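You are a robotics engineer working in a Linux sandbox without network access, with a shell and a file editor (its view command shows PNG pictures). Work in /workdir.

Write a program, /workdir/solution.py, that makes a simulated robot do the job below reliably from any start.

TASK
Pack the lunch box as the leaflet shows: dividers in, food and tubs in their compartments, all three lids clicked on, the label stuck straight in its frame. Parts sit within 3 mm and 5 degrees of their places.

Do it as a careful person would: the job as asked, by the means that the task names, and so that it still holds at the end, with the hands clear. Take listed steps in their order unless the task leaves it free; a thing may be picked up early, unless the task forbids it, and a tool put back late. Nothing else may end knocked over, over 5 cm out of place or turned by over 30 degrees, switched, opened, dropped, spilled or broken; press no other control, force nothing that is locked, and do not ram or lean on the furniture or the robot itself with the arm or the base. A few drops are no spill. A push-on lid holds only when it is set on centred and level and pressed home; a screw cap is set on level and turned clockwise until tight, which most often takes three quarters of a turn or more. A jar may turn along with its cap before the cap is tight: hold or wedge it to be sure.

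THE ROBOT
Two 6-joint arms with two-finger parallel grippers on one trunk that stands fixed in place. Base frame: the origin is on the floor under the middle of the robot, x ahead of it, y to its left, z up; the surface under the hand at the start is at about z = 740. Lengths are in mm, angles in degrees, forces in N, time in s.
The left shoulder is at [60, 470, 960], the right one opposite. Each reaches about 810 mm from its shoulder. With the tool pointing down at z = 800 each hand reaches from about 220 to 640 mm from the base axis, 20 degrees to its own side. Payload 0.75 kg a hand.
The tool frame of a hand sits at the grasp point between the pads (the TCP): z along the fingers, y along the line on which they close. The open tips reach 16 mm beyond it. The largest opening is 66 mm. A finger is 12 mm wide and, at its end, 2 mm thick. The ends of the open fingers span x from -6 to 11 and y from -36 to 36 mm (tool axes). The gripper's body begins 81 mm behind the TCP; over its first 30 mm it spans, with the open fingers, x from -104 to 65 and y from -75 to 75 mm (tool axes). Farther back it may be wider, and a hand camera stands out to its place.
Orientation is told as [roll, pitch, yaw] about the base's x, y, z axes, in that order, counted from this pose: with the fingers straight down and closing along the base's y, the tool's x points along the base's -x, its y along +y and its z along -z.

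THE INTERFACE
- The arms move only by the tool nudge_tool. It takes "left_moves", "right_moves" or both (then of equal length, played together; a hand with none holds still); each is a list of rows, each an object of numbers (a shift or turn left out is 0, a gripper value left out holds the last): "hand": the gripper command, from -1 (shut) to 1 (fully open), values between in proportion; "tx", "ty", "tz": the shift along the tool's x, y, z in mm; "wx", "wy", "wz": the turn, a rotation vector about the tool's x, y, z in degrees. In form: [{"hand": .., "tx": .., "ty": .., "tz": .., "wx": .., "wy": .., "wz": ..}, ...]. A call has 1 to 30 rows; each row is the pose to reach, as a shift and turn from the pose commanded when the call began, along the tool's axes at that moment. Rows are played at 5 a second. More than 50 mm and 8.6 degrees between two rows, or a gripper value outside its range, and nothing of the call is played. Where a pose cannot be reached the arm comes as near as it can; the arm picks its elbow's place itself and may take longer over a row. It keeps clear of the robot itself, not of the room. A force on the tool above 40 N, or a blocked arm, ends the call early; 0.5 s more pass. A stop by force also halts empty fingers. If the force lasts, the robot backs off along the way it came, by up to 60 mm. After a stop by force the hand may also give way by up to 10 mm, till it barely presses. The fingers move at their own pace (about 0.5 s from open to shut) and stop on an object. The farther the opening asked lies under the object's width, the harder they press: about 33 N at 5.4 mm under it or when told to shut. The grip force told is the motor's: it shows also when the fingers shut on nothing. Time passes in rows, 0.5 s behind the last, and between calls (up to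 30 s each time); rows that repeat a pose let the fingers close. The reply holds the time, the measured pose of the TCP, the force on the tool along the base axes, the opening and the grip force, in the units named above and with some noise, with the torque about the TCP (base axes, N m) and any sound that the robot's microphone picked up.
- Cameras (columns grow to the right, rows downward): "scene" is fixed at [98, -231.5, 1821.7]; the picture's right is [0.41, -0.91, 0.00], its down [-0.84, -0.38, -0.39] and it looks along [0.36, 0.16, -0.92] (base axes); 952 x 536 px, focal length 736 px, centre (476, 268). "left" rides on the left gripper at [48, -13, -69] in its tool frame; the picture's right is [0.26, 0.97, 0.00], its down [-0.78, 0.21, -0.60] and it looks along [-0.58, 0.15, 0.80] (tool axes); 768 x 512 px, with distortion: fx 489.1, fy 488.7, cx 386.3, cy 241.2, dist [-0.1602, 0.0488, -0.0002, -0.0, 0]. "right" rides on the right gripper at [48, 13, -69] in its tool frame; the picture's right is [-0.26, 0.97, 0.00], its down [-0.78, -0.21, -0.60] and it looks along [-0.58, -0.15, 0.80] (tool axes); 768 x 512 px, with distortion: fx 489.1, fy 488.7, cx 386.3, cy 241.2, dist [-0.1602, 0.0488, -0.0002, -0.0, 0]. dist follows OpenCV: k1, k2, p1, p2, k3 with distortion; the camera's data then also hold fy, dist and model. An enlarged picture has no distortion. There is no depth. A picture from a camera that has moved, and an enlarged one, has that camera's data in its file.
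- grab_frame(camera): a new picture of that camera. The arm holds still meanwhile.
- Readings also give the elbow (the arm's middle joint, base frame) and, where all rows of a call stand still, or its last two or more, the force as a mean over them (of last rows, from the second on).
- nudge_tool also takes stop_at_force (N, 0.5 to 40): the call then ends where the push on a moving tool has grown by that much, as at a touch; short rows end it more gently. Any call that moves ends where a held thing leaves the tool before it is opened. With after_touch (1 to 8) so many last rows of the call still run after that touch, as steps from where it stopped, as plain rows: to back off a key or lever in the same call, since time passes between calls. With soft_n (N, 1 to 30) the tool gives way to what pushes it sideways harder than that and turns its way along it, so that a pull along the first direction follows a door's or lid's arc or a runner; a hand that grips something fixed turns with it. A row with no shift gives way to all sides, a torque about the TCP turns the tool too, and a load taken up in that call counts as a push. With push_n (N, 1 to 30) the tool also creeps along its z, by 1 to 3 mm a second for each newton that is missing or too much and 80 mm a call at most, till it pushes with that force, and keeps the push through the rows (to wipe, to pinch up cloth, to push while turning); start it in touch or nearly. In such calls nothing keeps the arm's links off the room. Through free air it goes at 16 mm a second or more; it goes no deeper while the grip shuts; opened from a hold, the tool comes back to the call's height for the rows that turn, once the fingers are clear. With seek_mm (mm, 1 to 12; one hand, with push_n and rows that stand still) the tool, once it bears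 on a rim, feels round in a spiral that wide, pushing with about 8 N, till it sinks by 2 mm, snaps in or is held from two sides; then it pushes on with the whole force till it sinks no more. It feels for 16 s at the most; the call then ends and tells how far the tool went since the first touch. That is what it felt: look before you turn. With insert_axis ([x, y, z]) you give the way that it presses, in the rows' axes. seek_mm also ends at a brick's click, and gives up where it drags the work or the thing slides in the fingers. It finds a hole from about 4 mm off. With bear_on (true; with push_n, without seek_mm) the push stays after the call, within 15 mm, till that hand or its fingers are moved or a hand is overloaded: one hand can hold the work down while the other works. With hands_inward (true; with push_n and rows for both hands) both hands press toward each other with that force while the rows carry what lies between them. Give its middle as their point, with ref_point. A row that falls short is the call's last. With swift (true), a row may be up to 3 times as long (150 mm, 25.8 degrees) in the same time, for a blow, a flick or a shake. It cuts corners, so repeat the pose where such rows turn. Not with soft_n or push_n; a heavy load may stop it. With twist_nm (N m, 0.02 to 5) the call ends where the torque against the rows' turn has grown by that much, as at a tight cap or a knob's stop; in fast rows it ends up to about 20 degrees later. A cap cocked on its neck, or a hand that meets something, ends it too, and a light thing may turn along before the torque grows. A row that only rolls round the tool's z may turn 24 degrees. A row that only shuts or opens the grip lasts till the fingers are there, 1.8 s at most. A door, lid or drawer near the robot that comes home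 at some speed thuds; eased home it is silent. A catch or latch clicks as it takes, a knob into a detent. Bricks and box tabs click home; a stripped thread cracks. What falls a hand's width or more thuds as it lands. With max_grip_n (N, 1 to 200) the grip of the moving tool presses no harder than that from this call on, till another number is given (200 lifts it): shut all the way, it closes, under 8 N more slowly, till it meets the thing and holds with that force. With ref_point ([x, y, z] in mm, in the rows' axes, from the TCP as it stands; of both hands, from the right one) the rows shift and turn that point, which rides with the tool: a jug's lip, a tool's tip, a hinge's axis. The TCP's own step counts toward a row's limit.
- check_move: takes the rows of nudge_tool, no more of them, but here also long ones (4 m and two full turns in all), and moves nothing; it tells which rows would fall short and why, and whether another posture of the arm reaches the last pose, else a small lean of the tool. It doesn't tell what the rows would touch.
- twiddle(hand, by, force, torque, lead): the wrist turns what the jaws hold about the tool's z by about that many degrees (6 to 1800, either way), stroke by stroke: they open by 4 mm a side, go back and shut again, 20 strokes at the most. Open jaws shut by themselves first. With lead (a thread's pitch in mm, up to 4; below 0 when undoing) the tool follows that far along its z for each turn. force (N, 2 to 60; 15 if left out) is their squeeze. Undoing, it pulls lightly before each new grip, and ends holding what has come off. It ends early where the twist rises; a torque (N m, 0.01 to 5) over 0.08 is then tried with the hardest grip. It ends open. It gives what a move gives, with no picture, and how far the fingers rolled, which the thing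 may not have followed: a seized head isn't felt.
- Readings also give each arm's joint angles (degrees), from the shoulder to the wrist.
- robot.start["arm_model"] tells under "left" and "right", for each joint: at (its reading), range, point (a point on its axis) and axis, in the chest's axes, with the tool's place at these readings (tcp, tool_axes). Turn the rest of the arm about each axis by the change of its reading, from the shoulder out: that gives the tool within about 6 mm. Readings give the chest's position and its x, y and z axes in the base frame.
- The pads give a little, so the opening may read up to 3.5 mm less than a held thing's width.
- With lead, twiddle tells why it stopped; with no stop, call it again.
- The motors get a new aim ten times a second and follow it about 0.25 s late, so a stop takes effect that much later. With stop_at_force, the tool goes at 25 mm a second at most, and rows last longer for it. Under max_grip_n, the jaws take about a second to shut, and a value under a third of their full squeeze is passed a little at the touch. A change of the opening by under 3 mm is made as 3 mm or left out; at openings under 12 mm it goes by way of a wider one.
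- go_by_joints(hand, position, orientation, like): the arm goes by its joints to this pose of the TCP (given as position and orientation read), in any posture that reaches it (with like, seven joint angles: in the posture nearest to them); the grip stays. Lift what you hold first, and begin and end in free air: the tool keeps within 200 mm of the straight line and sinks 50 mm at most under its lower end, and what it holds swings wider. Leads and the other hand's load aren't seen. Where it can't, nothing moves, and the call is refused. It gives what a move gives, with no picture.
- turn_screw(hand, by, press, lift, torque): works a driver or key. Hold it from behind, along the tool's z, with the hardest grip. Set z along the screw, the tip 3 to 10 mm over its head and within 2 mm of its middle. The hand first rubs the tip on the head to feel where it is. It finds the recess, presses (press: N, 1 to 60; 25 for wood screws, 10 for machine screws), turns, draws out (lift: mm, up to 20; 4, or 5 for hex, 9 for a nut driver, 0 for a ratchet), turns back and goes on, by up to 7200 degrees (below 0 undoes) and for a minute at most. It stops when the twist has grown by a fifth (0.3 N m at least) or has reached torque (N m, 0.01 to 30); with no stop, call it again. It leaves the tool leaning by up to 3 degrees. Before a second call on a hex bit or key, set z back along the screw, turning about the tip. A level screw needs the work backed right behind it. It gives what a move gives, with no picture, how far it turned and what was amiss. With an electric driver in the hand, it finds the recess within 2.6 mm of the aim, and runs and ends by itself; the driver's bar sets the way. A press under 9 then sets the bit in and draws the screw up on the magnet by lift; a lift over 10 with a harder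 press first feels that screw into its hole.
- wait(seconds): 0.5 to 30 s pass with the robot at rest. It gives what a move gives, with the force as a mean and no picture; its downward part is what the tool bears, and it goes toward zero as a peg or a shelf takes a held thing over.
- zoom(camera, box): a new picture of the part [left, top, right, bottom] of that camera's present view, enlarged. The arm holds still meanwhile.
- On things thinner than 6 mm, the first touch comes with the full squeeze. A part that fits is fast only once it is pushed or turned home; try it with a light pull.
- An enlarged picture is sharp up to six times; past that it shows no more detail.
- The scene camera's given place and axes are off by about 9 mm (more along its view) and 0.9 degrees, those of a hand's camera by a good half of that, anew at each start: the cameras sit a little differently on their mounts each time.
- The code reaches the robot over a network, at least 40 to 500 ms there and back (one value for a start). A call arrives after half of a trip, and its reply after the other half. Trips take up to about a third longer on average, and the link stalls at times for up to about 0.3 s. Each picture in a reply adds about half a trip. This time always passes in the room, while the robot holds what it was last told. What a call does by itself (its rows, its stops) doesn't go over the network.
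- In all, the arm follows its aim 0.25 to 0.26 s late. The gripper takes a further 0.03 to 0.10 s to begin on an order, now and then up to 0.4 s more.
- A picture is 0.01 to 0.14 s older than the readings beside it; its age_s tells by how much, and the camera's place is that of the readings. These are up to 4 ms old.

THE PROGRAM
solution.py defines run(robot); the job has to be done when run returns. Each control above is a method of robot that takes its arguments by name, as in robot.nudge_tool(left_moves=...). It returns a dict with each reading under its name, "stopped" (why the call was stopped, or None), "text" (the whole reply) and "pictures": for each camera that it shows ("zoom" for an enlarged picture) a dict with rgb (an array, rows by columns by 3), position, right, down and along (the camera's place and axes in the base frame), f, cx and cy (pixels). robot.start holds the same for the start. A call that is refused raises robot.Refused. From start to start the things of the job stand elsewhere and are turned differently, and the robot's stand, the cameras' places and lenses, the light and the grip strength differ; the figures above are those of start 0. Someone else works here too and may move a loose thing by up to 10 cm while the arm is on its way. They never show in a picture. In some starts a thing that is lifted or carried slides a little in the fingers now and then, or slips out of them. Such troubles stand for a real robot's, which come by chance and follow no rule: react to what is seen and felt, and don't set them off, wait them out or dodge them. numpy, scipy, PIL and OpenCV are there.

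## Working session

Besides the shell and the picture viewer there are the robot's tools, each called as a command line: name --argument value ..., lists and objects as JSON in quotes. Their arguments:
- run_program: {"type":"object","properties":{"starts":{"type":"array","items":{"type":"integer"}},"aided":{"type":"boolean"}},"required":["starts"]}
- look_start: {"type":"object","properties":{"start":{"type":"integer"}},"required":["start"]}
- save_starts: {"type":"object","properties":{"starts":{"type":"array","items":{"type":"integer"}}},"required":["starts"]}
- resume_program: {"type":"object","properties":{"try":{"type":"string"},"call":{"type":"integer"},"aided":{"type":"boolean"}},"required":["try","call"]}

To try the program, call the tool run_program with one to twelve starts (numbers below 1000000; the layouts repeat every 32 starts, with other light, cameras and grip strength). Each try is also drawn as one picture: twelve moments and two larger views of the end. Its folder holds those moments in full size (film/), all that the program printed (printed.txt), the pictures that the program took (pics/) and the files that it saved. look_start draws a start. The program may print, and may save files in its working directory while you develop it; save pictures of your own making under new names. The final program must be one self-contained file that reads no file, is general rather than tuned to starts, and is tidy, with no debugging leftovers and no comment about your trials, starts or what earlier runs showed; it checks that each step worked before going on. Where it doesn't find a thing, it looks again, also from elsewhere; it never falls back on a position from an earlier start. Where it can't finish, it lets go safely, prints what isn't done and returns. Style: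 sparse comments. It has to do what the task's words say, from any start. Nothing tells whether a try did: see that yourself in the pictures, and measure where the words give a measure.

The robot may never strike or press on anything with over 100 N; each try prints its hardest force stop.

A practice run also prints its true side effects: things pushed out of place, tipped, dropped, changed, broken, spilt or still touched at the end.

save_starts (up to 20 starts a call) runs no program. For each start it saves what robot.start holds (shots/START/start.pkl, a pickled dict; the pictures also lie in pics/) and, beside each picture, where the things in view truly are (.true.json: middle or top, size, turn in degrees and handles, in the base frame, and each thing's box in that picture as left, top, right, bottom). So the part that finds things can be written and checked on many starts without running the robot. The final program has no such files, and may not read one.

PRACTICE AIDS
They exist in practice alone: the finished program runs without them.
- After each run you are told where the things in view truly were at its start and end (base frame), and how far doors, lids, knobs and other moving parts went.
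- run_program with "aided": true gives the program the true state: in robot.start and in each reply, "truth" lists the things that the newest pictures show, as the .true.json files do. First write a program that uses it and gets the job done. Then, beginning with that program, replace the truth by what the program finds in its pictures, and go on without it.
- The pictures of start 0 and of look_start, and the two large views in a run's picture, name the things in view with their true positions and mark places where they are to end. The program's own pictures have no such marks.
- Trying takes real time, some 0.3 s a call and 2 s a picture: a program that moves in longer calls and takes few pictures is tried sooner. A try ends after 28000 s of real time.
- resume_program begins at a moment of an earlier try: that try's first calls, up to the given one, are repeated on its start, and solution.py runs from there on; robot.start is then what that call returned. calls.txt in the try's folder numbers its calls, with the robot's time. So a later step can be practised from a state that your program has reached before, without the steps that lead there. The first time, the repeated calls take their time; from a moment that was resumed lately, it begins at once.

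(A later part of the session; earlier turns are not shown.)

```bash
cd /workdir; cat src/10_core.py src/20_arm.py
```

```text
"""Packs the lunch box: dividers, food, tubs, three lids and the label."""
import copy
import functools
import itertools

import cv2
import numpy as np
from scipy.ndimage import gaussian_filter1d, map_coordinates, maximum_filter1d

TABLE = 740.0
UP = np.array([0.0, 0.0, 1.0])
DOWNWARD = np.diag([-1.0, 1.0, -1.0])


class Failed(Exception):
    pass


class Mishap(Failed):
    """A step went wrong in a way that a new look and a new try may mend."""


def unit(v):
    v = np.asarray(v, float)
    return v / (np.linalg.norm(v, axis=-1, keepdims=True) + 1e-12)


def norm(v):
    return float(np.linalg.norm(v))


def wrap(angle, period=360.0):
    return (angle + period / 2) % period - period / 2


def rot(vector):
    """Rotation matrix of a rotation vector in degrees."""
    return cv2.Rodrigues(np.radians(np.asarray(vector, float)))[0]


def rotvec(R):
    sine = np.array([R[2, 1] - R[1, 2], R[0, 2] - R[2, 0], R[1, 0] - R[0, 1]]) / 2
    angle = np.arctan2(norm(sine), (np.trace(R) - 1) / 2)
    if angle > 3.0:
        return np.degrees(cv2.Rodrigues(np.ascontiguousarray(R))[0].ravel())
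    return np.degrees(angle) * unit(sine)


def rx(angle):
    return rot([angle, 0, 0])


def ry(angle):
    return rot([0, angle, 0])


def rz(angle):
    return rot([0, 0, angle])


def bearing(v):
    return float(np.degrees(np.arctan2(v[1], v[0])))


def heading(angle):
    return np.array([np.cos(np.radians(angle)), np.sin(np.radians(angle)), 0.0])


class Pose:
    def __init__(self, p=(0, 0, 0), R=np.eye(3)):
        self.p, self.R = np.array(p, float), np.array(R, float)

    def __mul__(self, other):
        return Pose(self.p + self.R @ other.p, self.R @ other.R)

    def __call__(self, points):
        return np.asarray(points, float) @ self.R.T + self.p

    def inv(self):
        return Pose(-self.R.T @ self.p, self.R.T)

    def shifted(self, shift):
        return Pose(self.p + shift, self.R)

    def up(self, height):
        return self.shifted(UP * height)

    def nudged(self, x):
        """Shifted by x[:3] and turned about its own origin by x[3:], in the outer axes."""
        return Pose(self.p + x[:3], rot(x[3:6]) @ self.R)

    def to(self, other):
        return np.r_[other.p - self.p, rotvec(other.R @ self.R.T)]

    def toward(self, other, part):
        return self.nudged(self.to(other) * part)

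    @property
    def yaw(self):
        return bearing(self.R[:, 0])

    @property
    def tilt(self):
        return float(np.degrees(np.arccos(np.clip(self.R[2, 2], -1, 1))))


def standing(x, y, z, yaw=0.0):
    return Pose([x, y, z], rz(yaw))


def solve(residual, x, sigma, mean=None, scale=None, rounds=4):
    """Gauss-Newton with a Gaussian prior and, given a scale, Cauchy weights. Returns x and the data's information."""
    x = np.array(x, float)
    mean = np.zeros(len(x)) if mean is None else mean
    prior = 1 / np.asarray(sigma, float) ** 2
    for _ in range(rounds):
        r = residual(x)
        J = np.column_stack([(residual(x + step) - r) / 0.01 for step in 0.01 * np.eye(len(x))])
        dx = np.zeros(len(x))
        for _ in range(1 if scale is None else 4):
            w = np.ones(len(r)) if scale is None else 1 / (1 + ((r + J @ dx) / scale) ** 2)
            info = J.T @ (J * w[:, None])
            dx = -np.linalg.solve(info + np.diag(prior), J.T @ (w * r) + prior * (x - mean))
        x += dx
        if np.abs(dx).max() < 0.02:
            break
    return x, info


# ---------------------------------------------------------------- pictures

def told_pose(picture):
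    u, _, vt = np.linalg.svd(np.array([picture["right"], picture["down"], picture["along"]], float).T)
    return Pose(picture["position"], u @ vt)


class View:
    """A picture with the calibrated pose of its camera."""

    def __init__(self, picture, pose, white=(1, 1, 1)):
        self.pose, self.white = pose, np.array(white, float)
        self.rgb = picture["rgb"].astype(np.float32) / np.float32(white)
        self.f = np.array([picture["f"], picture.get("fy", picture["f"])], float)
        self.centre = np.array([picture["cx"], picture["cy"]], float)
        self.dist = np.array(picture.get("dist", np.zeros(5)), float)
        self.size = np.array(self.rgb.shape[1::-1])
        self.grey = self.rgb.mean(2)
        self.hidden = np.zeros(self.grey.shape, bool)
        self.brightness = self.table_brightness()

    def table_brightness(self):
        rgb = self.rgb[::4, ::4].reshape(-1, 3)
        level = rgb.mean(1)
        plain = (np.ptp(rgb, axis=1) < 0.15 * level) & (level > 0.5 * np.percentile(level, 85))
        return float(np.percentile(level[plain], 40)) if plain.sum() > 50 else float(np.percentile(level, 70))

    def hide(self, points, margin=3):
        """Marks what a convex body covers."""
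        ahead = (points - self.pose.p) @ self.pose.R[:, 2] > 5
        if ahead.sum() > 2:
            hull = cv2.convexHull(np.int32(np.clip(np.round(self.project(points[ahead])), -9000, 9000)))
            cv2.fillConvexPoly(self.hidden.view(np.uint8), hull, 1)
            cv2.polylines(self.hidden.view(np.uint8), [hull], True, 1, int(2 * margin) + 1)

    def warp(self, r2):
        return 1 + r2 * (self.dist[0] + r2 * (self.dist[1] + r2 * self.dist[4]))

    def project(self, points, pose=None):
        pose = pose or self.pose
        local = (np.asarray(points, float) - pose.p) @ pose.R
        xy = local[..., :2] / np.maximum(local[..., 2:], 1.0)
        return xy * self.warp(np.minimum((xy ** 2).sum(-1, keepdims=True), 2.0)) * self.f + self.centre

    def rays(self, uv):
        seen = xy = (np.asarray(uv, float) - self.centre) / self.f
        for _ in range(10):
            xy = seen / self.warp((xy ** 2).sum(-1, keepdims=True))
        return unit(np.concatenate([xy, np.ones_like(xy[..., :1])], -1) @ self.pose.R.T)

    def on_level(self, uv, z):
        rays = self.rays(uv)
        return self.pose.p + rays * (z - self.pose.p[2]) / np.minimum(rays[..., 2:], -0.05)

    def sample(self, image, uv, outside=np.nan):
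        return map_coordinates(image, [uv[..., 1], uv[..., 0]], order=1, cval=outside)

    def shows(self, points, margin=3):
        uv = self.project(points)
        inside = ((uv >= margin) & (uv < self.size - 1 - margin)).all(-1)
        col, row = np.moveaxis(np.clip(np.round(uv), 0, self.size - 1).astype(int), -1, 0)
        return inside & ~self.hidden[row, col]

    def pixels_per_mm(self, point):
        return self.f[0] / max((point - self.pose.p) @ self.pose.R[:, 2], 20.0)

    def ridges(self, width, point):
        """A copy that keeps only what is brighter than its ground and, near a point, narrower than this."""
        view, size = copy.copy(self), 2 * int(width * self.pixels_per_mm(point) / 2) + 1
        smooth = cv2.GaussianBlur(self.rgb, (0, 0), 0.8) + 10
        ground = cv2.morphologyEx(smooth, cv2.MORPH_OPEN, cv2.getStructuringElement(cv2.MORPH_ELLIPSE, (size, size)))
        view.rgb, view.brightness = np.log(smooth / ground), 0.3
        view.grey = view.rgb.mean(2)
        return view

    def flat(self, image, centre, half, z, step):
        """The image as seen from above on the level z; rows run along x, columns along y."""
        xs, ys = (c + np.arange(-h, h + step / 2, step) for c, h in zip(centre, np.broadcast_to(half, 2)))
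        grid = np.stack(np.broadcast_arrays(xs[:, None], ys[None], z), -1)
        blur = step * self.pixels_per_mm(grid[len(xs) // 2, len(ys) // 2]) / 2.5
        if blur > 0.6:
            image = cv2.GaussianBlur(image, (0, 0), blur)
        top = cv2.remap(image, self.project(grid).astype(np.float32), None, cv2.INTER_LINEAR,
                        borderMode=cv2.BORDER_REPLICATE)
        return top, self.shows(grid, 1), grid

    def edges(self, image, outline, reach, least, pose=None):
        """Where the image falls, going outward, within reach pixels of each point of an outline."""
        points, outward, along = outline
        uv = self.project(points, pose)
        tangent = unit(self.project(points + 0.3 * along, pose) - uv)
        normal = tangent[:, ::-1] * [1, -1]
        normal *= np.where(((self.project(points + 0.3 * outward, pose) - uv) * normal).sum(1) < 0, -1, 1)[:, None]
        offsets = np.arange(-reach - 3, reach + 3.01, 0.5)
        line = uv[:, None] + offsets[None, :, None] * normal[:, None]
        profile = self.sample(image, line)
        unseen = np.isnan(profile) | (self.sample(self.hidden.view(np.uint8), line, 1) > 0)
        fall = -2 * gaussian_filter1d(np.nan_to_num(profile), 1.5, axis=1, order=1)
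        unseen = maximum_filter1d(unseen, 11, axis=1)
        fall[unseen] = 0
        peak = (fall > np.roll(fall, 1, 1)) & (fall >= np.roll(fall, -1, 1)) & (np.abs(offsets) <= reach)
        best = np.clip((fall * peak * (1 - 0.5 * (offsets / (reach + 1)) ** 2)).argmax(1), 1, len(offsets) - 2)
        k = np.arange(len(best))
        a, b, c = fall[k, best - 1], fall[k, best], fall[k, best + 1]
        found = peak[k, best] & (b > least) & (a > 0) & (c > 0)
        offset = offsets[best] + np.clip(0.25 * (a - c) / np.minimum(a - 2 * b + c, -1e-9), -0.5, 0.5)
        return found, uv + offset[:, None] * normal, normal, ~unseen[:, len(offsets) // 2]


def segment(start, end, outward, step):
    start, end = np.array(start, float), np.array(end, float)
    n = max(2, int(norm(end - start) / step) + 1)
    return np.stack([np.linspace(start, end, n), np.tile(outward, (n, 1)), np.tile(unit(end - start), (n, 1))])


def joined(parts):
    return np.concatenate(list(parts), 1)


def rectangle(a, b, z, corner, step):
    return joined([segment([corner - a, s * b, z], [a - corner, s * b, z], [0, s, 0], step) for s in (1, -1)]
                  + [segment([s * a, corner - b, z], [s * a, b - corner, z], [s, 0, 0], step) for s in (1, -1)])


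def frame_marks(a, b, z, corner=2, step=2):
    """Both edges of a bright line round a rectangle."""
    inner = rectangle(a - 2.4, b - 2.4, z, corner, step)
    inner[1] *= -1
    return joined([rectangle(a, b, z, corner, step), inner])


def circle(radius, z, n=60):
    outward = np.array([heading(a) for a in np.arange(n) * 360 / n])
    return np.stack([outward * radius + UP * z, outward, np.cross(UP, outward)])


def placed(pose, outline):
    return np.stack([pose(outline[0]), outline[1] @ pose.R.T, outline[2] @ pose.R.T])


def fit_edges(parts, sigma, reaches, x=None, slack=0.6):
    """Fits parameters so that outlines meet the edges in pictures.

    Each part is (view, image, least step, outline as a function of the parameters). Returns the parameters,
    their information, how many points lie on an edge and how many are in sight.
    """
    x = np.zeros(len(sigma)) if x is None else x
    info, hits, in_sight = np.zeros((len(x), len(x))), 0, 0
    for reach in reaches:
        marks = [view.edges(image, outline(x), reach, least) for view, image, least, outline in parts]
        scale = max(slack, reach / 5)

        def residual(y):
            return np.concatenate([((part[0].project(part[3](y)[0][ok]) - uv[ok]) * normal[ok]).sum(1)
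                                   for part, (ok, uv, normal, _) in zip(parts, marks)]) / scale

        in_sight = sum(int(mark[3].sum()) for mark in marks)
        if sum(mark[0].sum() for mark in marks) < 4:
            return x, 0 * info, 0, in_sight
        x, info = solve(residual, x, sigma, scale=1.0, rounds=2)
        hits = int((np.abs(residual(x)) < 2).sum())
    return x, info, hits, in_sight


# ---------------------------------------------------------------- arms

JOINTS = [0, 1, 3, 4, 5, 6]
# Half the play that friction leaves between a joint and its command, in degrees.
PLAY = np.array([0.27, 0.7, 0.48, 0.08, 0.18, 0.38])
# The joints' stiffness in N m a degree.
STIFFNESS = np.array([0.75, 4.6, 4.0, 0.4, 0.65, 0.3])
READY = np.array([-15.0, -25.0, 113.0, 0.0, 92.0, 0.0])
ASIDE = READY - [40, 0, 0, 0, 0, 0]
OPENING = 66.0


class Arm:
    """One arm. Poses are true ones unless called told; joint angles are as read."""

    def __init__(self, robot, side):
        self.robot, self.side = robot, side
        model = robot.start["arm_model"][side]
        points = np.array(model["point"], float)
        self.sense = 1 if model["axis"][0][2] > 0 else -1
        self.shoulder = points[1] + np.round(robot.start["chest position"])
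        self.upper, self.fore = norm(points[3] - points[1]), norm(points[5] - points[3])
        self.hand = norm(model["tcp"] - points[5])
        elbow = points[3] - points[1]
        self.crook = np.degrees(np.arctan2(elbow @ heading(self.sense * model["at"][0]), elbow[2])) - model["at"][1]
        self.limits = np.array(model["range"], float)[JOINTS]
        self.offset = self.calibrated = np.zeros(6)
        self.rise = 0.0
        self.snaps = 0
        self.read(robot.start)
        self.command = self.q.copy()
        self.told_mount = self.told(self.q).inv() * told_pose(robot.start["pictures"][side])
        self.mount = self.told_mount
        self.play = PLAY.copy()
        self.white = np.ones(3)
        self.gap = OPENING

    def told(self, q):
        swing = rz(self.sense * q[0])
        fore = swing @ ry(q[1] + q[2])
        R = fore @ rz(self.sense * q[3]) @ ry(q[4]) @ rz(self.sense * q[5])
        upper = swing @ ry(q[1] + self.crook)
        return Pose(self.shoulder + self.upper * upper[:, 2] + self.fore * fore[:, 2] + self.hand * R[:, 2], R)

    def told_joints(self, pose, near):
        """The joint angles nearest to near, and by how far the wrist stays inside the arm's reach."""
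        wrist = pose.p - self.hand * pose.R[:, 2] - self.shoulder
        span = norm(wrist)
        spare = self.upper + self.fore - span
        span = np.clip(span, 50, self.upper + self.fore - 0.01)
        lift = np.degrees(np.arccos((self.upper ** 2 + span ** 2 - self.fore ** 2) / (2 * self.upper * span)))
        bend = np.degrees(np.arccos((span ** 2 - self.upper ** 2 - self.fore ** 2) / (2 * self.upper * self.fore)))
        swing = bearing(wrist)
        shoulder = np.degrees(np.arctan2(norm(wrist[:2]), wrist[2])) - lift - self.crook
        elbow = bend + self.crook
        M = (rz(swing) @ ry(shoulder + elbow)).T @ pose.R
        options = []
        for s in (1, -1):
            roll = bearing(s * M[:2, 2])
            pitch = s * np.degrees(np.arccos(np.clip(M[2, 2], -1, 1)))
            spin = bearing(((rz(roll) @ ry(pitch)).T @ M)[:, 0])
            options.append(np.array([self.sense * swing, shoulder, elbow, self.sense * roll, pitch, self.sense * spin]))
        return min(options, key=lambda q: abs(wrap(q[3] - near[3]))), spare

    def forward(self, q):
        return self.told(q + self.offset).up(self.rise)

    def joints(self, pose, near=None, spare=8.0, margin=4.0):
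        """Joint angles for a pose, or None where it is out of reach."""
        q, left = self.told_joints(pose.up(-self.rise), np.zeros(6) if near is None else near)
        q = q - self.offset
        inside = (q > self.limits[:, 0] + margin) & (q < self.limits[:, 1] - margin)
        return q if left >= spare and inside.all() else None

    def read(self, reply):
        roll, pitch, yaw = reply[self.side + "_orientation"]
        pose = Pose(reply[self.side + "_position"], rz(yaw) @ ry(pitch) @ rx(roll) @ DOWNWARD)
        angles = np.array(reply[self.side + "_joint angles"], float)[JOINTS]
        self.q = self.told_joints(pose, angles)[0] if abs(angles[4]) > 8 else angles
        self.width = reply[self.side + "_width"]
        self.force = np.array(reply[self.side + "_ft_force"], float)
        self.snaps += "snap" in str(reply.get("heard"))
        self.reply = reply

    @property
    def pose(self):
        return self.forward(self.q)

    def play_at(self, q):
        """The shoulder's friction grows with its load."""
        wrist = self.upper * np.sin(np.radians(q[1] + self.crook)) + self.fore * np.sin(np.radians(q[1] + q[2]))
        return self.play * [1, 0.2 + 0.8 * abs(wrist) / 450, 1, 1, 1, 1]

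    def send(self, commands, gap=None, **options):
        """Plays joint commands as rows. Returns whether all were played."""
        if gap is not None:
            self.gap = gap
        steps, last = [], self.command
        for command in commands:
            change = self.told(last).to(self.told(command))
            n = int(max(norm(change[:3]) / 45, norm(change[3:]) / 8)) + 1
            steps += [last + (command - last) * k / n for k in range(1, n + 1)]
            last = command
        over = next((k for k, q in enumerate(steps) if q[4] * self.command[4] < 0), None)
        if over is None:
            return self.play_rows(steps, gap, options)
        bent = [k for k, q in enumerate(steps) if abs(q[4]) > 8]
        before = max([k for k in bent if k < over], default=-1)
        after = min([k for k in bent if k >= over], default=len(steps) - 1)
        return (self.play_rows(steps[:before + 1], gap, options) and self.flip_wrist(steps[before + 1:after + 1])
                and self.send(steps[after + 1:], gap, **options))

    def flip_wrist(self, steps):
        """Passes the stretched wrist, where rows don't say which way it shall bend."""
        q, pose = steps[-1], self.told(steps[-1])
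        M = pose.R @ DOWNWARD
        angles = np.degrees([np.arctan2(M[2, 1], M[2, 2]), -np.arcsin(M[2, 0]), np.arctan2(M[1, 0], M[0, 0])])
        try:
            self.read(self.robot.go_by_joints(hand=self.side, position=pose.p.tolist(), orientation=angles.tolist(),
                                              like=np.insert(q, 2, 0.0).tolist()))
        except self.robot.Refused:
            self.play_rows(steps, None, {})
        done = not self.reply["stopped"] and np.abs(self.q - q).max() < 20
        self.command = q.copy() if done else self.q.copy()
        return done

    def play_rows(self, steps, gap, options):
        for first in range(0, len(steps), 30):
            base, rows = self.told(self.command).inv(), []
            for command in steps[first:first + 30]:
                step = base * self.told(command)
                row = dict(zip(("tx", "ty", "tz", "wx", "wy", "wz"), map(float, np.r_[step.p, rotvec(step.R)])))
                rows.append(row if gap is None else dict(row, hand=float(np.clip(2 * gap / OPENING - 1, -1, 1))))
            reply = self.robot.nudge_tool(**{self.side + "_moves": rows}, **options)
            self.read(reply)
            if reply["stopped"] or "out of reach" in reply["text"]:
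                self.command = self.q.copy()
                return False
            self.command = steps[first:first + 30][-1].copy()
        return True

    def track(self, path, gap=None, free=True, **options):
        """Follows joint angles, leading each joint by its play. In free air the lead is checked against the readings."""
        lead, last, commands = self.command - self.q, self.q, []
        lead = np.clip(lead, -self.play_at(last), self.play_at(last))
        for q in path:
            lead = lead + (np.sign(q - last) * self.play_at(q) - lead) * np.minimum(1, np.abs(q - last) / 0.06)
            commands.append(q + lead)
            last = q
        start = self.q
        done = self.send(commands, gap, **options)
        if done and free:
            play, lag = self.play_at(self.q), self.command - self.q
            sliding = (np.abs(self.q - start) > 0.1) & (np.abs(lead) > 0.9 * play)
            self.command = self.q + np.where(sliding, (lag + lead) / 2, np.clip(lag, -1.2 * play, 1.2 * play))
        return done

    def line(self, goal, speed=120.0, near=None):
        """Joint angles along a straight line, from here or from the posture near, easing in and out."""
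        path, near = [], self.q if near is None else near
        start = self.forward(near)
        change = start.to(goal)
        for part in eased(max(norm(change[:3]) / speed, norm(change[3:]) / (speed / 4))):
            near = self.joints(start.nudged(change * part), near, 0.5, 0.0)
            if near is None:
                raise Failed("the %s hand can't reach along a straight line" % self.side)
            path.append(near)
        return path

    def go(self, *goals, speed=120.0, gap=None, **options):
        path = []
        for goal in goals:
            path += self.line(goal, speed, path[-1] if path else None)
        return self.track(path, gap, **options)

    def arc(self, start, end, lift=0.0):
        """Joint angles along a way by the joints, on which the shoulder lifts by some degrees."""
        seconds = max(norm(self.forward(start).p - self.forward(end).p) / 200, np.abs(end - start).max() / 38, lift / 8)
        hump = lift * np.array([0, -1, 0, 0, 1, 0])
        return [start + (end - start) * part + hump * np.sin(np.pi * min(part, 1)) ** 0.6 for part in eased(seconds)]

    def swing(self, q, gap=None):
        return self.track(self.arc(self.q, q), gap)

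    def settle(self, goal, within=0.8, point=(0, 0, 0), height=1.2, turn=0.8, tries=12):
        """Corrects in free air until a point of the tool is where the goal has it.

        Joints that have arrived are left in the middle of their play, where they keep still.
        """
        target = self.joints(goal, self.q, 0.5, 0.0)
        if target is None:
            raise Failed("the %s hand can't reach its place" % self.side)
        stuck = np.zeros(6)
        for k in range(tries + 1):
            start, play, at = self.q, self.play_at(self.q), self.pose(point)
            error, slack = goal(point) - at, 1 + 0.07 * k
            if max(norm(error[:2]) / within, abs(error[2]) / height, norm(self.pose.to(goal)[3:]) / turn) <= slack:
                return True
            if k == tries:
                return False
            J = np.column_stack([(self.forward(start + step)(point) - at) / 0.01 for step in 0.01 * np.eye(6)])
            miss = target - start
            miss[3:] *= np.abs(miss[3:]) > 0.6 * turn
            rest = error - J @ miss
            miss[:3] += np.linalg.solve(J[:, :3].T @ J[:, :3] + 2 * np.eye(3), J[:, :3].T @ rest)
            effect = np.linalg.norm(J * np.array([1 / within, 1 / within, 1 / height])[:, None], axis=0)
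            sense = np.sign(miss) * (np.abs(miss) * np.maximum(effect, 1 / turn) > 0.4)
            lead = np.maximum(sense * (self.command - start) + 0.25 * play * (stuck == sense), 0.6 * play)
            self.send([start + 0.8 * miss * np.abs(sense) + sense * np.minimum(lead, 2.2 * play)])
            stuck = sense * (sense * (self.q - start) < 0.3 * np.abs(miss))

    def pressing(self, q, point, force):
        """The command under which a point of the tool, held up in the posture q, pushes straight down with this force."""
        lever = np.array([self.forward(q)(point)[2] - self.forward(q + step)(point)[2] for step in 0.01 * np.eye(6)])
        lever = np.degrees(lever / 0.01) / 1000
        return q + force * lever / STIFFNESS + self.play_at(q) * np.clip(lever / 0.03, -1, 1)

    def feel_play(self):
        """Measures the joints' play by moving them to and fro."""
        home, lags = self.command.copy(), []
        for sense in (1, -1, 1):
            goal = home + sense * 2.0 * np.array([1, -1, 1, 1, -1, 1])
            self.send([self.command + (goal - self.command) * part for part in np.linspace(0.1, 1, 10)])
            lags.append(self.command - self.q)
        first = (lags[0] + lags[2]) / 2
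        felt = np.abs(first - lags[1]) / 2 / (self.play_at(self.q) / self.play)
        self.play = np.clip(0.7 * felt + 0.3 * PLAY, 0.5 * PLAY, 1.8 * PLAY)
        self.command = self.command - (first + lags[1]) / 2

    def set_gap(self, gap, force=200.0):
        """Opens or shuts the fingers while the arm holds still."""
        self.send([self.command], gap, max_grip_n=force)
        return self.width

    def relax(self):
        self.send([self.q.copy()])

    def picture(self):
        picture = self.robot.grab_frame(camera=self.side)["pictures"][self.side]
        if abs(self.q[4]) > 8:
            self.q = self.told_joints(told_pose(picture) * self.told_mount.inv(), self.q)[0]
        return picture


def eased(seconds):
    """Parts of a way, one a row, for a move that would take this long at its top speed."""
    if seconds <= 0.2:
        return np.array([1.0]) if seconds < 0.05 else np.array([0.7, 1.0])
    ramp = [0.3, 0.65] if seconds > 0.6 else [0.5]
    tail = [0.7, 0.42, 0.2, 0.07] if seconds > 0.6 else [0.5, 0.15]
    steps = np.array(ramp + [1.0] * max(0, int(np.ceil(5 * seconds - sum(ramp) - sum(tail)))) + tail)
    return np.cumsum(steps) / steps.sum()
```

```bash
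cd /workdir; cat src/40_things.py src/50_plan.py
```

```text
# ---------------------------------------------------------------- things

FLOOR = 4.0
TRAY = np.array([144.0, 84.5, 12.0])
LYING = np.array([6.0, 6.0, 0.01, 0.01, 0.01, 8.0])


def block(xs, ys, zs):
    return np.array(list(itertools.product(xs, ys, zs)), float)


def turned(*rings):
    return np.vstack([circle(radius, z, 48)[0] for radius, z in rings])


def lump(a, b, height, power, upright):
    """A superellipsoid."""
    ring = circle(1, 0, 48)[0]
    ring = ring / (np.abs(ring) ** power).sum(1, keepdims=True) ** (1 / power) * [a, b, 0]
    return np.vstack([ring * (1 - abs(t) ** upright) ** (1 / upright) + UP * (1 + t) * height / 2
                      for t in np.sin(np.linspace(-1.45, 1.45, 13))])


def silhouette(hull, eye, step):
    """The outline of a convex body, seen from a place."""
    middle = hull.mean(0)
    sight = unit(middle - eye)
    side = unit(np.cross(sight, [0.3, 0.9, 0.1]))
    flat = (hull - eye) @ np.array([side, np.cross(sight, side)]).T * (norm(middle - eye) / ((hull - eye) @ sight))[:, None]
    order = cv2.convexHull(np.float32(flat), returnPoints=False).ravel()
    order = np.r_[order, order[0]]
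    way = np.r_[0, np.cumsum(np.linalg.norm(np.diff(flat[order], axis=0), axis=1))]
    marks = np.arange(step / 2, way[-1], step)
    points = np.column_stack([np.interp(marks, way, hull[order, k]) for k in range(3)])
    along = unit(np.diff(hull[order], axis=0))[np.searchsorted(way, marks) - 1]
    outward = unit(np.cross(along, points - eye))
    outward *= np.sign(((points - middle) * outward).sum(1))[:, None]
    return np.stack([points, outward, np.cross(unit(points - eye), outward)])


class Kind:
    """A convex shape that stands on its origin and is gripped across its y.

    colour: red against the table's brightness, green over red and blue over red, then how far each of these and its
    mottling may stray. channels: the mix of colours in which it
    is brighter than its ground, by at least contrast. marks: edges to use in place of its silhouette. rough: how far
    its true outline strays, in mm. width: the opening that the fingers read on it.
    """

    def __init__(self, name, hull, colour=None, channels=(0, 0, -1), contrast=0.2, marks=None, rough=1.0,
                 round=False, squeeze=200.0, hold=14.0, width=2.0):
        self.name, self.hull, self.colour, self.channels, self.contrast = name, hull, colour, channels, contrast
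        self.marks, self.rough, self.round, self.squeeze, self.hold = marks, rough, round, squeeze, hold
        self.half, self.height = np.ptp(hull[:, :2], axis=0) / 2, hull[:, 2].max()
        self.corner = 0.0 if len(hull) == 8 else self.half[1] * (1.0 if round else 0.6)
        self.level = self.height / 2 if marks is None else marks[0, 0, 2]
        self.boxed, self.width = self, width

    def outline(self, pose, eye):
        """In the thing's own axes."""
        if self.marks is not None:
            return self.marks
        return silhouette(self.hull, pose.inv()(eye), 1.0 + self.half[0] / 60)

    def image(self, rgb, brightness):
        return rgb @ np.float32(self.channels) / np.float32(brightness * self.contrast)

    def likeness(self, view, pose):
        """How well the colour at a pose suits this kind, from 0 to 1."""
        ring = circle(1, 0, 16)[0] * np.r_[self.half, 0]
        points = pose(np.vstack([ring * part for part in (0.5, 0.6, 0.7)]) + UP * 0.85 * self.height)
        uv = view.project(points[view.shows(points)])
        if self.colour is None or len(uv) < 8:
            return float(self.colour is None)
        colours = np.array([view.sample(view.rgb[..., k], uv) for k in range(3)]) + 3
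        r, g, b = np.median(colours, 1)
        mottle = np.divide(*np.percentile(colours.sum(0), (85, 15)))
        miss = np.log(np.array([r / view.brightness, g / r, b / r, mottle]) / (*self.colour[0], 1)) / self.colour[1]
        return float(np.exp(-0.5 * miss @ miss))


class Divider(Kind):
    """Known by its bright top face and its ends."""

    def __init__(self, name, length):
        a = length / 2
        super().__init__(name, block((-a, a), (-1.5, 1.5), (0, 40)), ((0.6, 0.39, 0.23), (0.6, 0.35, 0.6, 9)), (1, -1, 0),
                         0.1, rectangle(a, 1.5, 40, 0.7, 2.5), hold=28)

    def outline(self, pose, eye):
        sides = silhouette(self.hull, pose.inv()(eye), 1.5)
        return joined([self.marks, sides[:, (np.abs(sides[0, :, 0]) > self.half[0] - 0.01) & (sides[0, :, 2] > 5)]])


class Crumbed(Kind):
    """Known by how vivid it is, which its shadow doesn't change."""

    def image(self, rgb, brightness):
        return vividness(rgb, 2, brightness) / 0.25


class Glazed(Kind):
    """Known by its upper half, since the lower one mirrors the ground."""

    def outline(self, pose, eye):
        return silhouette(self.hull[self.hull[:, 2] > 0.51 * self.height], pose.inv()(eye), 1.5)


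class ClearLid(Kind):
    """Known by the bright disc inside its skirt and, from afar, by the skirt being darker than the table."""

    def outline(self, pose, eye):
        if norm(eye - pose.p) < 400:
            return self.marks
        return joined([self.marks, silhouette(self.hull, pose.inv()(eye), 1.5) * [[[1]], [[-1]], [[1]]]])


class Lidded(Kind):
    """A clear lid over the box, known by being cooler in colour than all round it."""

    def __init__(self, name, hull, hold):
        super().__init__(name, hull, rough=1.3, round=True, squeeze=12.0, hold=hold, width=55.2)
        self.level = self.height - 5.5

    def outline(self, pose, eye):
        return silhouette(self.hull[self.hull[:, 2] >= self.height - 11], pose.inv()(eye), 1.5)

    def image(self, rgb, brightness):
        return -vividness(rgb, 2, brightness) / 0.05


class Band(Kind):
    """The label's red band, without its lettering."""

    def image(self, rgb, brightness):
        return cv2.morphologyEx(vividness(rgb, 1, brightness), cv2.MORPH_CLOSE, np.ones((9, 9))).clip(0.15) / 0.25


def vividness(rgb, channel, brightness):
    return (rgb[..., 0] - rgb[..., channel]) / (rgb[..., 0] + rgb[..., channel] + np.float32(0.1 * brightness))


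LONG = Divider("long divider", 239)
SHORT = Divider("short divider", 170)
CROQUETTE = Crumbed("croquette", lump(34, 26.2, 28.5, 2.5, 2.8) + [0.6, -1.1, 0], ((1.11, 0.57, 0.19), (0.4, 0.25, 0.6, 2)),
                    rough=3, squeeze=4.0, width=43.2)
RIB = Glazed("rib", lump(31.1, 19.4, 29, 4.7, 3.9) + [0.2, 0.2, 0], ((0.44, 0.53, 0.49), (0.5, 0.4, 0.5, 3)),
             rough=2, squeeze=4.0, width=36.0)
BITE = Crumbed("chicken bite", lump(17.9, 17.9, 27, 2, 2.7), ((0.82, 0.48, 0.21), (0.4, 0.25, 0.6, 2)),
               rough=3, round=True, squeeze=4.0, width=31.8)
ROLL = Kind("rice roll", turned((18.5, 0), (18.5, 22)), ((1.38, 1, 1), (0.3, 0.1, 0.12, 1.5)), (0, 0, 1),
            marks=circle(17.7, 22, 80), round=True, squeeze=4.0, hold=15, width=32.5)
RADISH = Kind("radish tub", turned((22, 0), (25, 30)), ((1.45, 1.05, 0.94), (0.3, 0.1, 0.2, 0.3)), (0, 1, -1), 0.08,
              circle(24.8, 30, 100), round=True, squeeze=8.0, hold=22, width=47.5)
SAUCE = Kind("sauce tub", RADISH.hull, ((0.64, 0.36, 0.28), (0.5, 0.35, 0.5, 1)), (1, -0.5, -0.5), 0.1,
             RADISH.marks, round=True, squeeze=8.0, hold=22, width=47.5)
TUB_LID = ClearLid("tub lid", turned((29, 0), (29, 11)), ((1.03, 1, 1), (0.25, 0.06, 0.08, 0.2)), (0.33, 0.34, 0.33), 0.03,
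                   circle(26.2, 10, 100), rough=1.3, round=True, squeeze=12.0, hold=7, width=55.2)
TUB_LID.boxed = Lidded("tub lid", TUB_LID.hull, TUB_LID.hold)
CAPPED_TUB = Lidded("closed tub", turned((22, 0), (29, 24), (29, 35)), 31)
BIG_LID = Kind("big lid", block((-127, 127), (-92.5, 92.5), (0, 12)), None, (0, 0.3, 0.7), 0.12, frame_marks(32.3, 42.3, 12),
               hold=20, width=13.1)
LABEL = Kind("label", block((-25, 25), (-35, 35), (0, 0.2)), ((1.43, 1, 1), (0.35, 0.12, 0.15, 9)), (1, 0, 0),
             marks=rectangle(25, 35, 0, 1.5, 1.5))
BAND = Band("band", block((-25, 25), (-8.55, 8.55), (0, 0.2)), marks=rectangle(25, 8.55, 0, 1, 1))
CLOSED_BOX = Kind("box", block((-127, 127), (-92.5, 92.5), (0, 53.5)), None, BIG_LID.channels, BIG_LID.contrast,
                  frame_marks(32.3, 42.3, 53.5))
LUNCH_BOX = Kind("box", block((-123, 123), (-88.5, 88.5), (0, 50)), None, (0.33, 0.34, 0.33), 0.12, RIM_LINE)


class Thing:
    """Its place is in the box's axes; so is its seat, once it lies in the box."""

    def __init__(self, kind, x=0.0, y=0.0, z=FLOOR, yaw=0.0):
        self.kind, self.place = kind, standing(x, y, z, yaw)
        self.box = self.seat = self.last = None
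        self.tries = self.placings = self.limit = 0

    @property
    def pose(self):
        return self.box.pose * self.seat if self.box else self.seat

    @property
    def slotted(self):
        return bool(self.box) and isinstance(self.kind, Divider)

    @property
    def look(self):
        return self.kind.boxed if self.box else self.kind

    def put(self, pose, box=None):
        self.box, self.seat = box, box.pose.inv() * pose if box else pose

    def lose(self, where=None):
        self.last = self.pose if where is None else Pose(where, (self.pose or self.last).R)
        self.put(None)

    def miss(self):
        """How far it lies from its place, in mm and in degrees."""
        if not self.box or self.slotted:
            return (0, 0) if self.box else (np.inf, np.inf)
        return norm((self.seat.p - self.place.p)[:2]), abs(wrap(self.seat.yaw - self.place.yaw, 180)) * (not self.kind.round)


def search(view, kind, centre, half, floor, yaw=0.0, turn=90.0, credit=0.0):
    """Likely poses of a thing that stands within a rectangle of the table, each with a score of at most 1."""
    step, found, eye = 1.5, [], view.pose.p
    half = np.broadcast_to(half, 2)
    counts = np.ceil(half / 90).astype(int)
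    tile = half / counts
    reach = int(norm(kind.half) / step) + 16
    yaws = [0] if kind.round else yaw + np.linspace(-turn, turn, 2 * int(turn * kind.half.max() / kind.rough / 130) + 3)
    image = kind.image(view.rgb, view.brightness)
    for index in itertools.product(*map(range, counts)):
        middle = np.r_[centre[:2] - half + (2 * np.array(index) + 1) * tile, floor + kind.level]
        top, seen, grid = view.flat(image, middle[:2], tile + reach * step, middle[2], step)
        seen = np.float32(cv2.erode(seen.view(np.uint8), np.ones((3, 3))))
        if not seen.any():
            continue
        blur = max(0.8, 0.6 * kind.rough)
        slope = np.stack(np.gradient(cv2.GaussianBlur(top, (0, 0), blur)))
        slope *= seen / (np.hypot(*slope) + 0.2 / blur)
        best, best_yaw = np.zeros(top.shape), np.zeros(top.shape)
        for angle in yaws:
            pose = standing(*middle[:2], floor, angle)
            outline = placed(pose, kind.outline(pose, eye))
            points, beside, ahead = (eye + (p - eye) * (middle[2] - eye[2]) / (p[:, 2:] - eye[2])
                                     for p in (outline[0], outline[0] + outline[1], outline[0] + outline[2]))
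            outward = np.cross(unit(ahead - points), UP)
            outward *= np.sign(((beside - points) * outward).sum(1))[:, None]
            ends = np.abs(outline[1] @ pose.R[:, 0]) > 0.5
            weight = (1 + ends * len(ends) / max(1, ends.sum()) * isinstance(kind, Divider))
            kernel = np.zeros((3, 2 * reach + 1, 2 * reach + 1), np.float32)
            cells = tuple(np.clip(np.round((points - middle)[:, :2] / step).astype(int) + reach, 0, 2 * reach).T)
            for layer, values in zip(kernel, (-outward[:, 0], -outward[:, 1], 1)):
                np.add.at(layer, cells, values * weight / weight.sum())
            score = sum(cv2.filter2D(slope[k], -1, kernel[k]) for k in (0, 1))
            score /= np.sqrt(np.maximum(cv2.filter2D(seen, -1, kernel[2]), 0.2))
            best_yaw[score > best] = angle
            best = np.maximum(best, score)
        peaks = (best == cv2.dilate(best, np.ones((7, 7)))) & (best > 0.15)
        for i, j in np.argwhere(peaks[reach:-reach, reach:-reach]) + reach:
            pose = standing(*grid[i, j, :2], floor, best_yaw[i, j])
            found.append((best[i, j] * max(credit, kind.likeness(view, pose)) ** 0.5, pose))
    return sorted(found, key=lambda entry: -entry[0])


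def fit_pose(kind, pose, views, sigma=LYING, reach=5.0, pivot=None):
    """Lays a thing's outline on the pictures; sigma is in the axes of the pivot, or else the thing's own.

    Returns the pose, the share of the outline in sight that lies on an edge, and the share in sight.
    """
    pivot = pivot or pose
    rest = pivot.inv() * pose

    def moved(x):
        return pivot * Pose(x[:3], rot(x[3:6])) * rest

    def grown(outline, x):
        return placed(moved(x), np.stack([outline[0] + x[6] * outline[1], outline[1], outline[2]]))

    scale = max(view.pixels_per_mm(pose.p) for view in views)
    images = [cv2.GaussianBlur(kind.image(view.rgb, view.brightness), (0, 0), max(0.5, 0.2 * kind.rough * scale))
              for view in views]
    sigma = np.r_[sigma[:3], np.multiply(sigma[3:], 0.001 if kind.round else 1), 0.1 * kind.rough]
    x, least = np.zeros(7), 0.3 / max(1.0, 0.25 * kind.rough * scale)
    for mm in (reach, max(reach / 2, kind.rough), kind.rough, kind.rough):
        outlines = [kind.outline(moved(x), view.pose.p) for view in views]
        parts = [(view, image, least, lambda y, outline=outline: grown(outline, y))
                 for view, image, outline in zip(views, images, outlines)]
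        x, _, hits, in_sight = fit_edges(parts, sigma, [max(2.0, round(mm * scale))], x, max(0.6, 0.6 * (kind.rough - 1) * scale))
    dbg('      fit', kind.name, x, hits, in_sight) if globals().get('VERBOSE') else 0
    return moved(x), hits / max(in_sight, 10), in_sight / sum(outline.shape[1] for outline in outlines)


# ---------------------------------------------------------------- room and grasps

PAD = np.array([3.0, 0.0, 11.0])
HAND_BODY = [((-32, 28), (-75, 75), (-105, -81)), ((-45, 40), (-45, 45), (-215, -105)), ((38, 62), (-25, 25), (-84, -60)),
             ((-104, -45), (-24, 24), (-135, -97))]


def finger(gap, side, depths):
    return np.vstack([block(np.linspace(-1.45 - 0.35 * t, 8.47 + 0.2 * t, 4),
                            side * (gap / 2 + np.array([0.094 * t, 1.5 + 0.44 * min(t, 58)])), [16 - t]) for t in depths])


@functools.lru_cache(64)
def hand_points(gap):
    """Points on the hand's surface, in tool axes."""
    depths = np.r_[0:48:1.5, 48:98:7]
    body = [block(*(np.linspace(a, b, int((b - a) / 25) + 2) for a, b in part)) for part in HAND_BODY]
    return np.vstack([finger(gap, 1, depths), finger(gap, -1, depths)] + body)


def arm_parts(arm, q):
    """The arm as convex bodies."""
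    tool, q = arm.forward(q), q + arm.offset
    elbow = arm.shoulder + arm.upper * (rz(arm.sense * q[0]) @ ry(q[1] + arm.crook))[:, 2]
    cube = block(*[(-38, 38)] * 3)
    return ([tool(finger(arm.width, side, np.arange(0, 98, 4))) for side in (1, -1)]
            + [tool(block((-15, 0, 21), side * (arm.width / 2 + np.array([2.5, 16, 31])), (-30, -55, -81))) for side in (1, -1)]
            + [tool(block(*part)) for part in HAND_BODY]
            + [np.vstack([elbow + cube, end + cube]) for end in (arm.shoulder, tool([0, 0, -arm.hand]))])


class Solid:
    """A block that stands on the origin of its pose; corner rounds its upright edges and bevel its level ones."""

    def __init__(self, pose, a, b, height, corner=0.0, bevel=0.0):
        self.pose, self.half = pose * Pose([0, 0, height / 2]), np.array([a, b, height / 2])
        self.corner, self.bevel = corner, bevel

    def distance(self, points):
        d = np.abs((points - self.pose.p) @ self.pose.R) - self.half + [self.corner, self.corner, self.bevel]
        out = np.maximum(d, 0)
        flat = np.hypot(out[..., 0], out[..., 1]) + np.minimum(d[..., :2].max(-1), 0) - self.corner + self.bevel
        return np.hypot(np.maximum(flat, 0), out[..., 2]) + np.minimum(np.maximum(flat, d[..., 2]), 0) - self.bevel

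    def corners(self):
        return self.pose(block(*[(-h, h) for h in self.half]))


PLATFORM = Solid(standing(-124, 0, 0), 300, 650, 862)


def solid_of(kind, pose):
    return Solid(pose, *kind.half, kind.height, kind.corner, 11.0 * (kind.rough > 1.5))


def walls(pose, a, b, height, thickness):
    return ([Solid(pose * Pose([s * (a - thickness / 2), 0, 0]), thickness / 2, b, height) for s in (1, -1)]
            + [Solid(pose * Pose([0, s * (b - thickness / 2), 0]), a, thickness / 2, height) for s in (1, -1)])


def clearance(poses, points, solids, most=30.0):
    """For each pose, how near its points come to any of the solids."""
    cloud = np.array([pose(points) for pose in poses])
    least = np.full(len(poses), most)
    for solid in solids:
        extent = np.abs(solid.pose.R) @ solid.half + most
        low = cloud[..., 2].min(0) < solid.pose.p[2] + extent[2]
        if low.any():
            near = (np.abs(cloud[:, low, :2] - solid.pose.p[:2]) < extent[:2]).all(-1).any(1)
            least[near] = np.minimum(least[near], solid.distance(cloud[near][:, low]).min(1))
    return least


@functools.lru_cache(None)
def grasps(kind):
    """Tool poses in the thing's axes, each as (cost, on taking it, once it hangs in the fingers)."""
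    spots, rolls, pitches = [(0, 0, 0, 0), (1.5, 0, 3, 0), (4, 0, 5.5, 0)], [0], range(-40, 41, 10)
    upright = kind in (LONG, SHORT)
    if kind in (TUB_LID, CAPPED_TUB, RADISH, SAUCE):
        spots, pitches = spots[:1 if kind.rough > 1 else 3], [*pitches, -35, 35, -45, 45]
    elif upright:
        spots = [(abs(x) / 25, x, 0, 0) for x in ((0, -40, 40) if kind is LONG else (-24, 24))]
        rolls, pitches = [0, -4, 4, -8, 8, -13, 13, -18, 18, -24, 24, -30, 30], range(-30, 31, 10)
    elif kind is BIG_LID:
        spots, pitches = [(0, x, 0, 90) for x in (-80, 80)], range(-30, 31, 10)
    elif kind.rough > 1.5:
        rolls = [0, -12, 12, -23, 23] if kind.round else [0, -6, 6]
    options = []
    for (cost, x, z, yaw), pitch, roll in itertools.product(spots, pitches, rolls):
        rise = abs(roll) / (5 if upright else 9) + min(abs(pitch) / 14, 2.1) * (kind is TUB_LID)
        taking = standing(x, 0, kind.hold + z + rise, yaw) * Pose(R=rx(roll) @ ry(pitch) @ DOWNWARD) * Pose(-PAD)
        hanging = standing(x, 0, kind.hold) * Pose(R=ry(pitch) @ DOWNWARD) * Pose(-PAD) if upright else taking
        cost += (pitch / 15) ** 2 + abs(pitch) / 20 + abs(roll) * (1 if upright else (1 + z) / 8)
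        options.append((cost, taking, hanging))
    return sorted(options, key=lambda entry: entry[0])


def turns(kind, pose):
    return [pose * Pose(R=rz(angle)) for angle in range(0, 360, 15 if kind.round else 180)]


def reach_cost(arm, tool, rise):
    """What speaks against a posture, and its joint angles; None where the tool can't be there and rise from it."""
    span = max(norm(tool.up(z)([0, 0, -arm.hand]) - arm.shoulder) for z in (0, rise))
    spare = arm.upper + arm.fore - span
    q = arm.joints(tool, None, 4, np.array([8, 1, 8, 8, 8, 8])) if 4 < spare < 385 else None
    if q is None or q[4] < 15:
        return None
    return max(0, 30 - spare) ** 2 / 120 + max(0, 70 - spare) / 25 + (q[5] / 140) ** 4 + (q[3] / 60) ** 2, q


def stances(arm, poses, grasp, points, solids, soft):
    """The poses of a thing at which this grasp is possible, as (cost, pose, joint angles)."""
    options = [(pose, reach_cost(arm, pose * grasp, TABLE + 65 - pose.p[2])) for pose in poses]
    options = [(pose, *found) for pose, found in options if found]
    if not options:
        return []
    tools = [pose * grasp for pose, _, _ in options]
    room, far = clearance(tools, points, solids, 8.0), clearance(tools, points, soft, 15.0)
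    return [(cost + 0.5 * max(0, 5 - r) ** 2 + (15 - f) / 10, pose, q)
            for (pose, cost, q), r, f in zip(options, room, far) if r > -0.7]


class Plan:
    """One arm takes a thing and sets it down at the pose end. The tool's poses are in the thing's axes."""

    def __init__(self, cost, arm, taking, hanging, end, gap):
        self.cost, self.arm, self.taking, self.hanging, self.end, self.gap = cost, arm, taking, hanging, end, gap


def grip_width(kind):
    """The opening at which the fingers touch a thing."""
    return 14.0 if kind is BIG_LID else min(2 * kind.half[1], kind.width + 3.5 - (kind.rough > 1.5))


def best_plan(arms, kind, start, end, solids, soft, margins=(7, 4.5), dislike=None):
    """The cheapest way to bring a thing from start to end; margins are the fingers' play on each side as they take it."""
    best, narrow = None, hand_points(min(OPENING, grip_width(kind) + 2))
    near = norm(start.p - end.p) < 15
    for (cost, taking, hanging), arm in itertools.product(grasps(kind), arms):
        if best and cost > best.cost:
            break
        ends = [entry for entry in stances(arm, turns(kind, end), hanging, narrow, solids, soft)
                if not best or cost + entry[0] < best.cost]
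        lean = 180 - hanging.tilt
        for extra, margin in enumerate(margins if ends else ()):
            gap = min(OPENING, grip_width(kind) + 2 * margin)
            low = max(0, 3.2 - taking(hand_points(gap))[:, 2].min())
            starts = stances(arm, turns(kind, start), taking, np.vstack([hand_points(gap), narrow]), solids, soft)
            for (a, first, p), (b, last, q) in itertools.product(starts, ends):
                total = cost + 1.5 * extra + 2 * low ** 2 + a + b + abs(p[5] - q[5]) / 120 * (1 + lean / 8)
                total += (dislike(arm, q) if dislike else 0) + 4 * (near and abs(p[5] - q[5]) > 12)
                if not best or total < best.cost:
                    turn = start.inv() * first
                    total += 3 * (kind in (CROQUETTE, RIB) and abs(wrap(last.yaw - turn.yaw - end.yaw)) > 90)
                    if not best or total < best.cost:
                        best = Plan(total, arm, turn * taking, turn * hanging, last * turn.inv(), gap)
            if starts and not low and min(entry[0] for entry in starts) < 1.5:
                break
    return best
```

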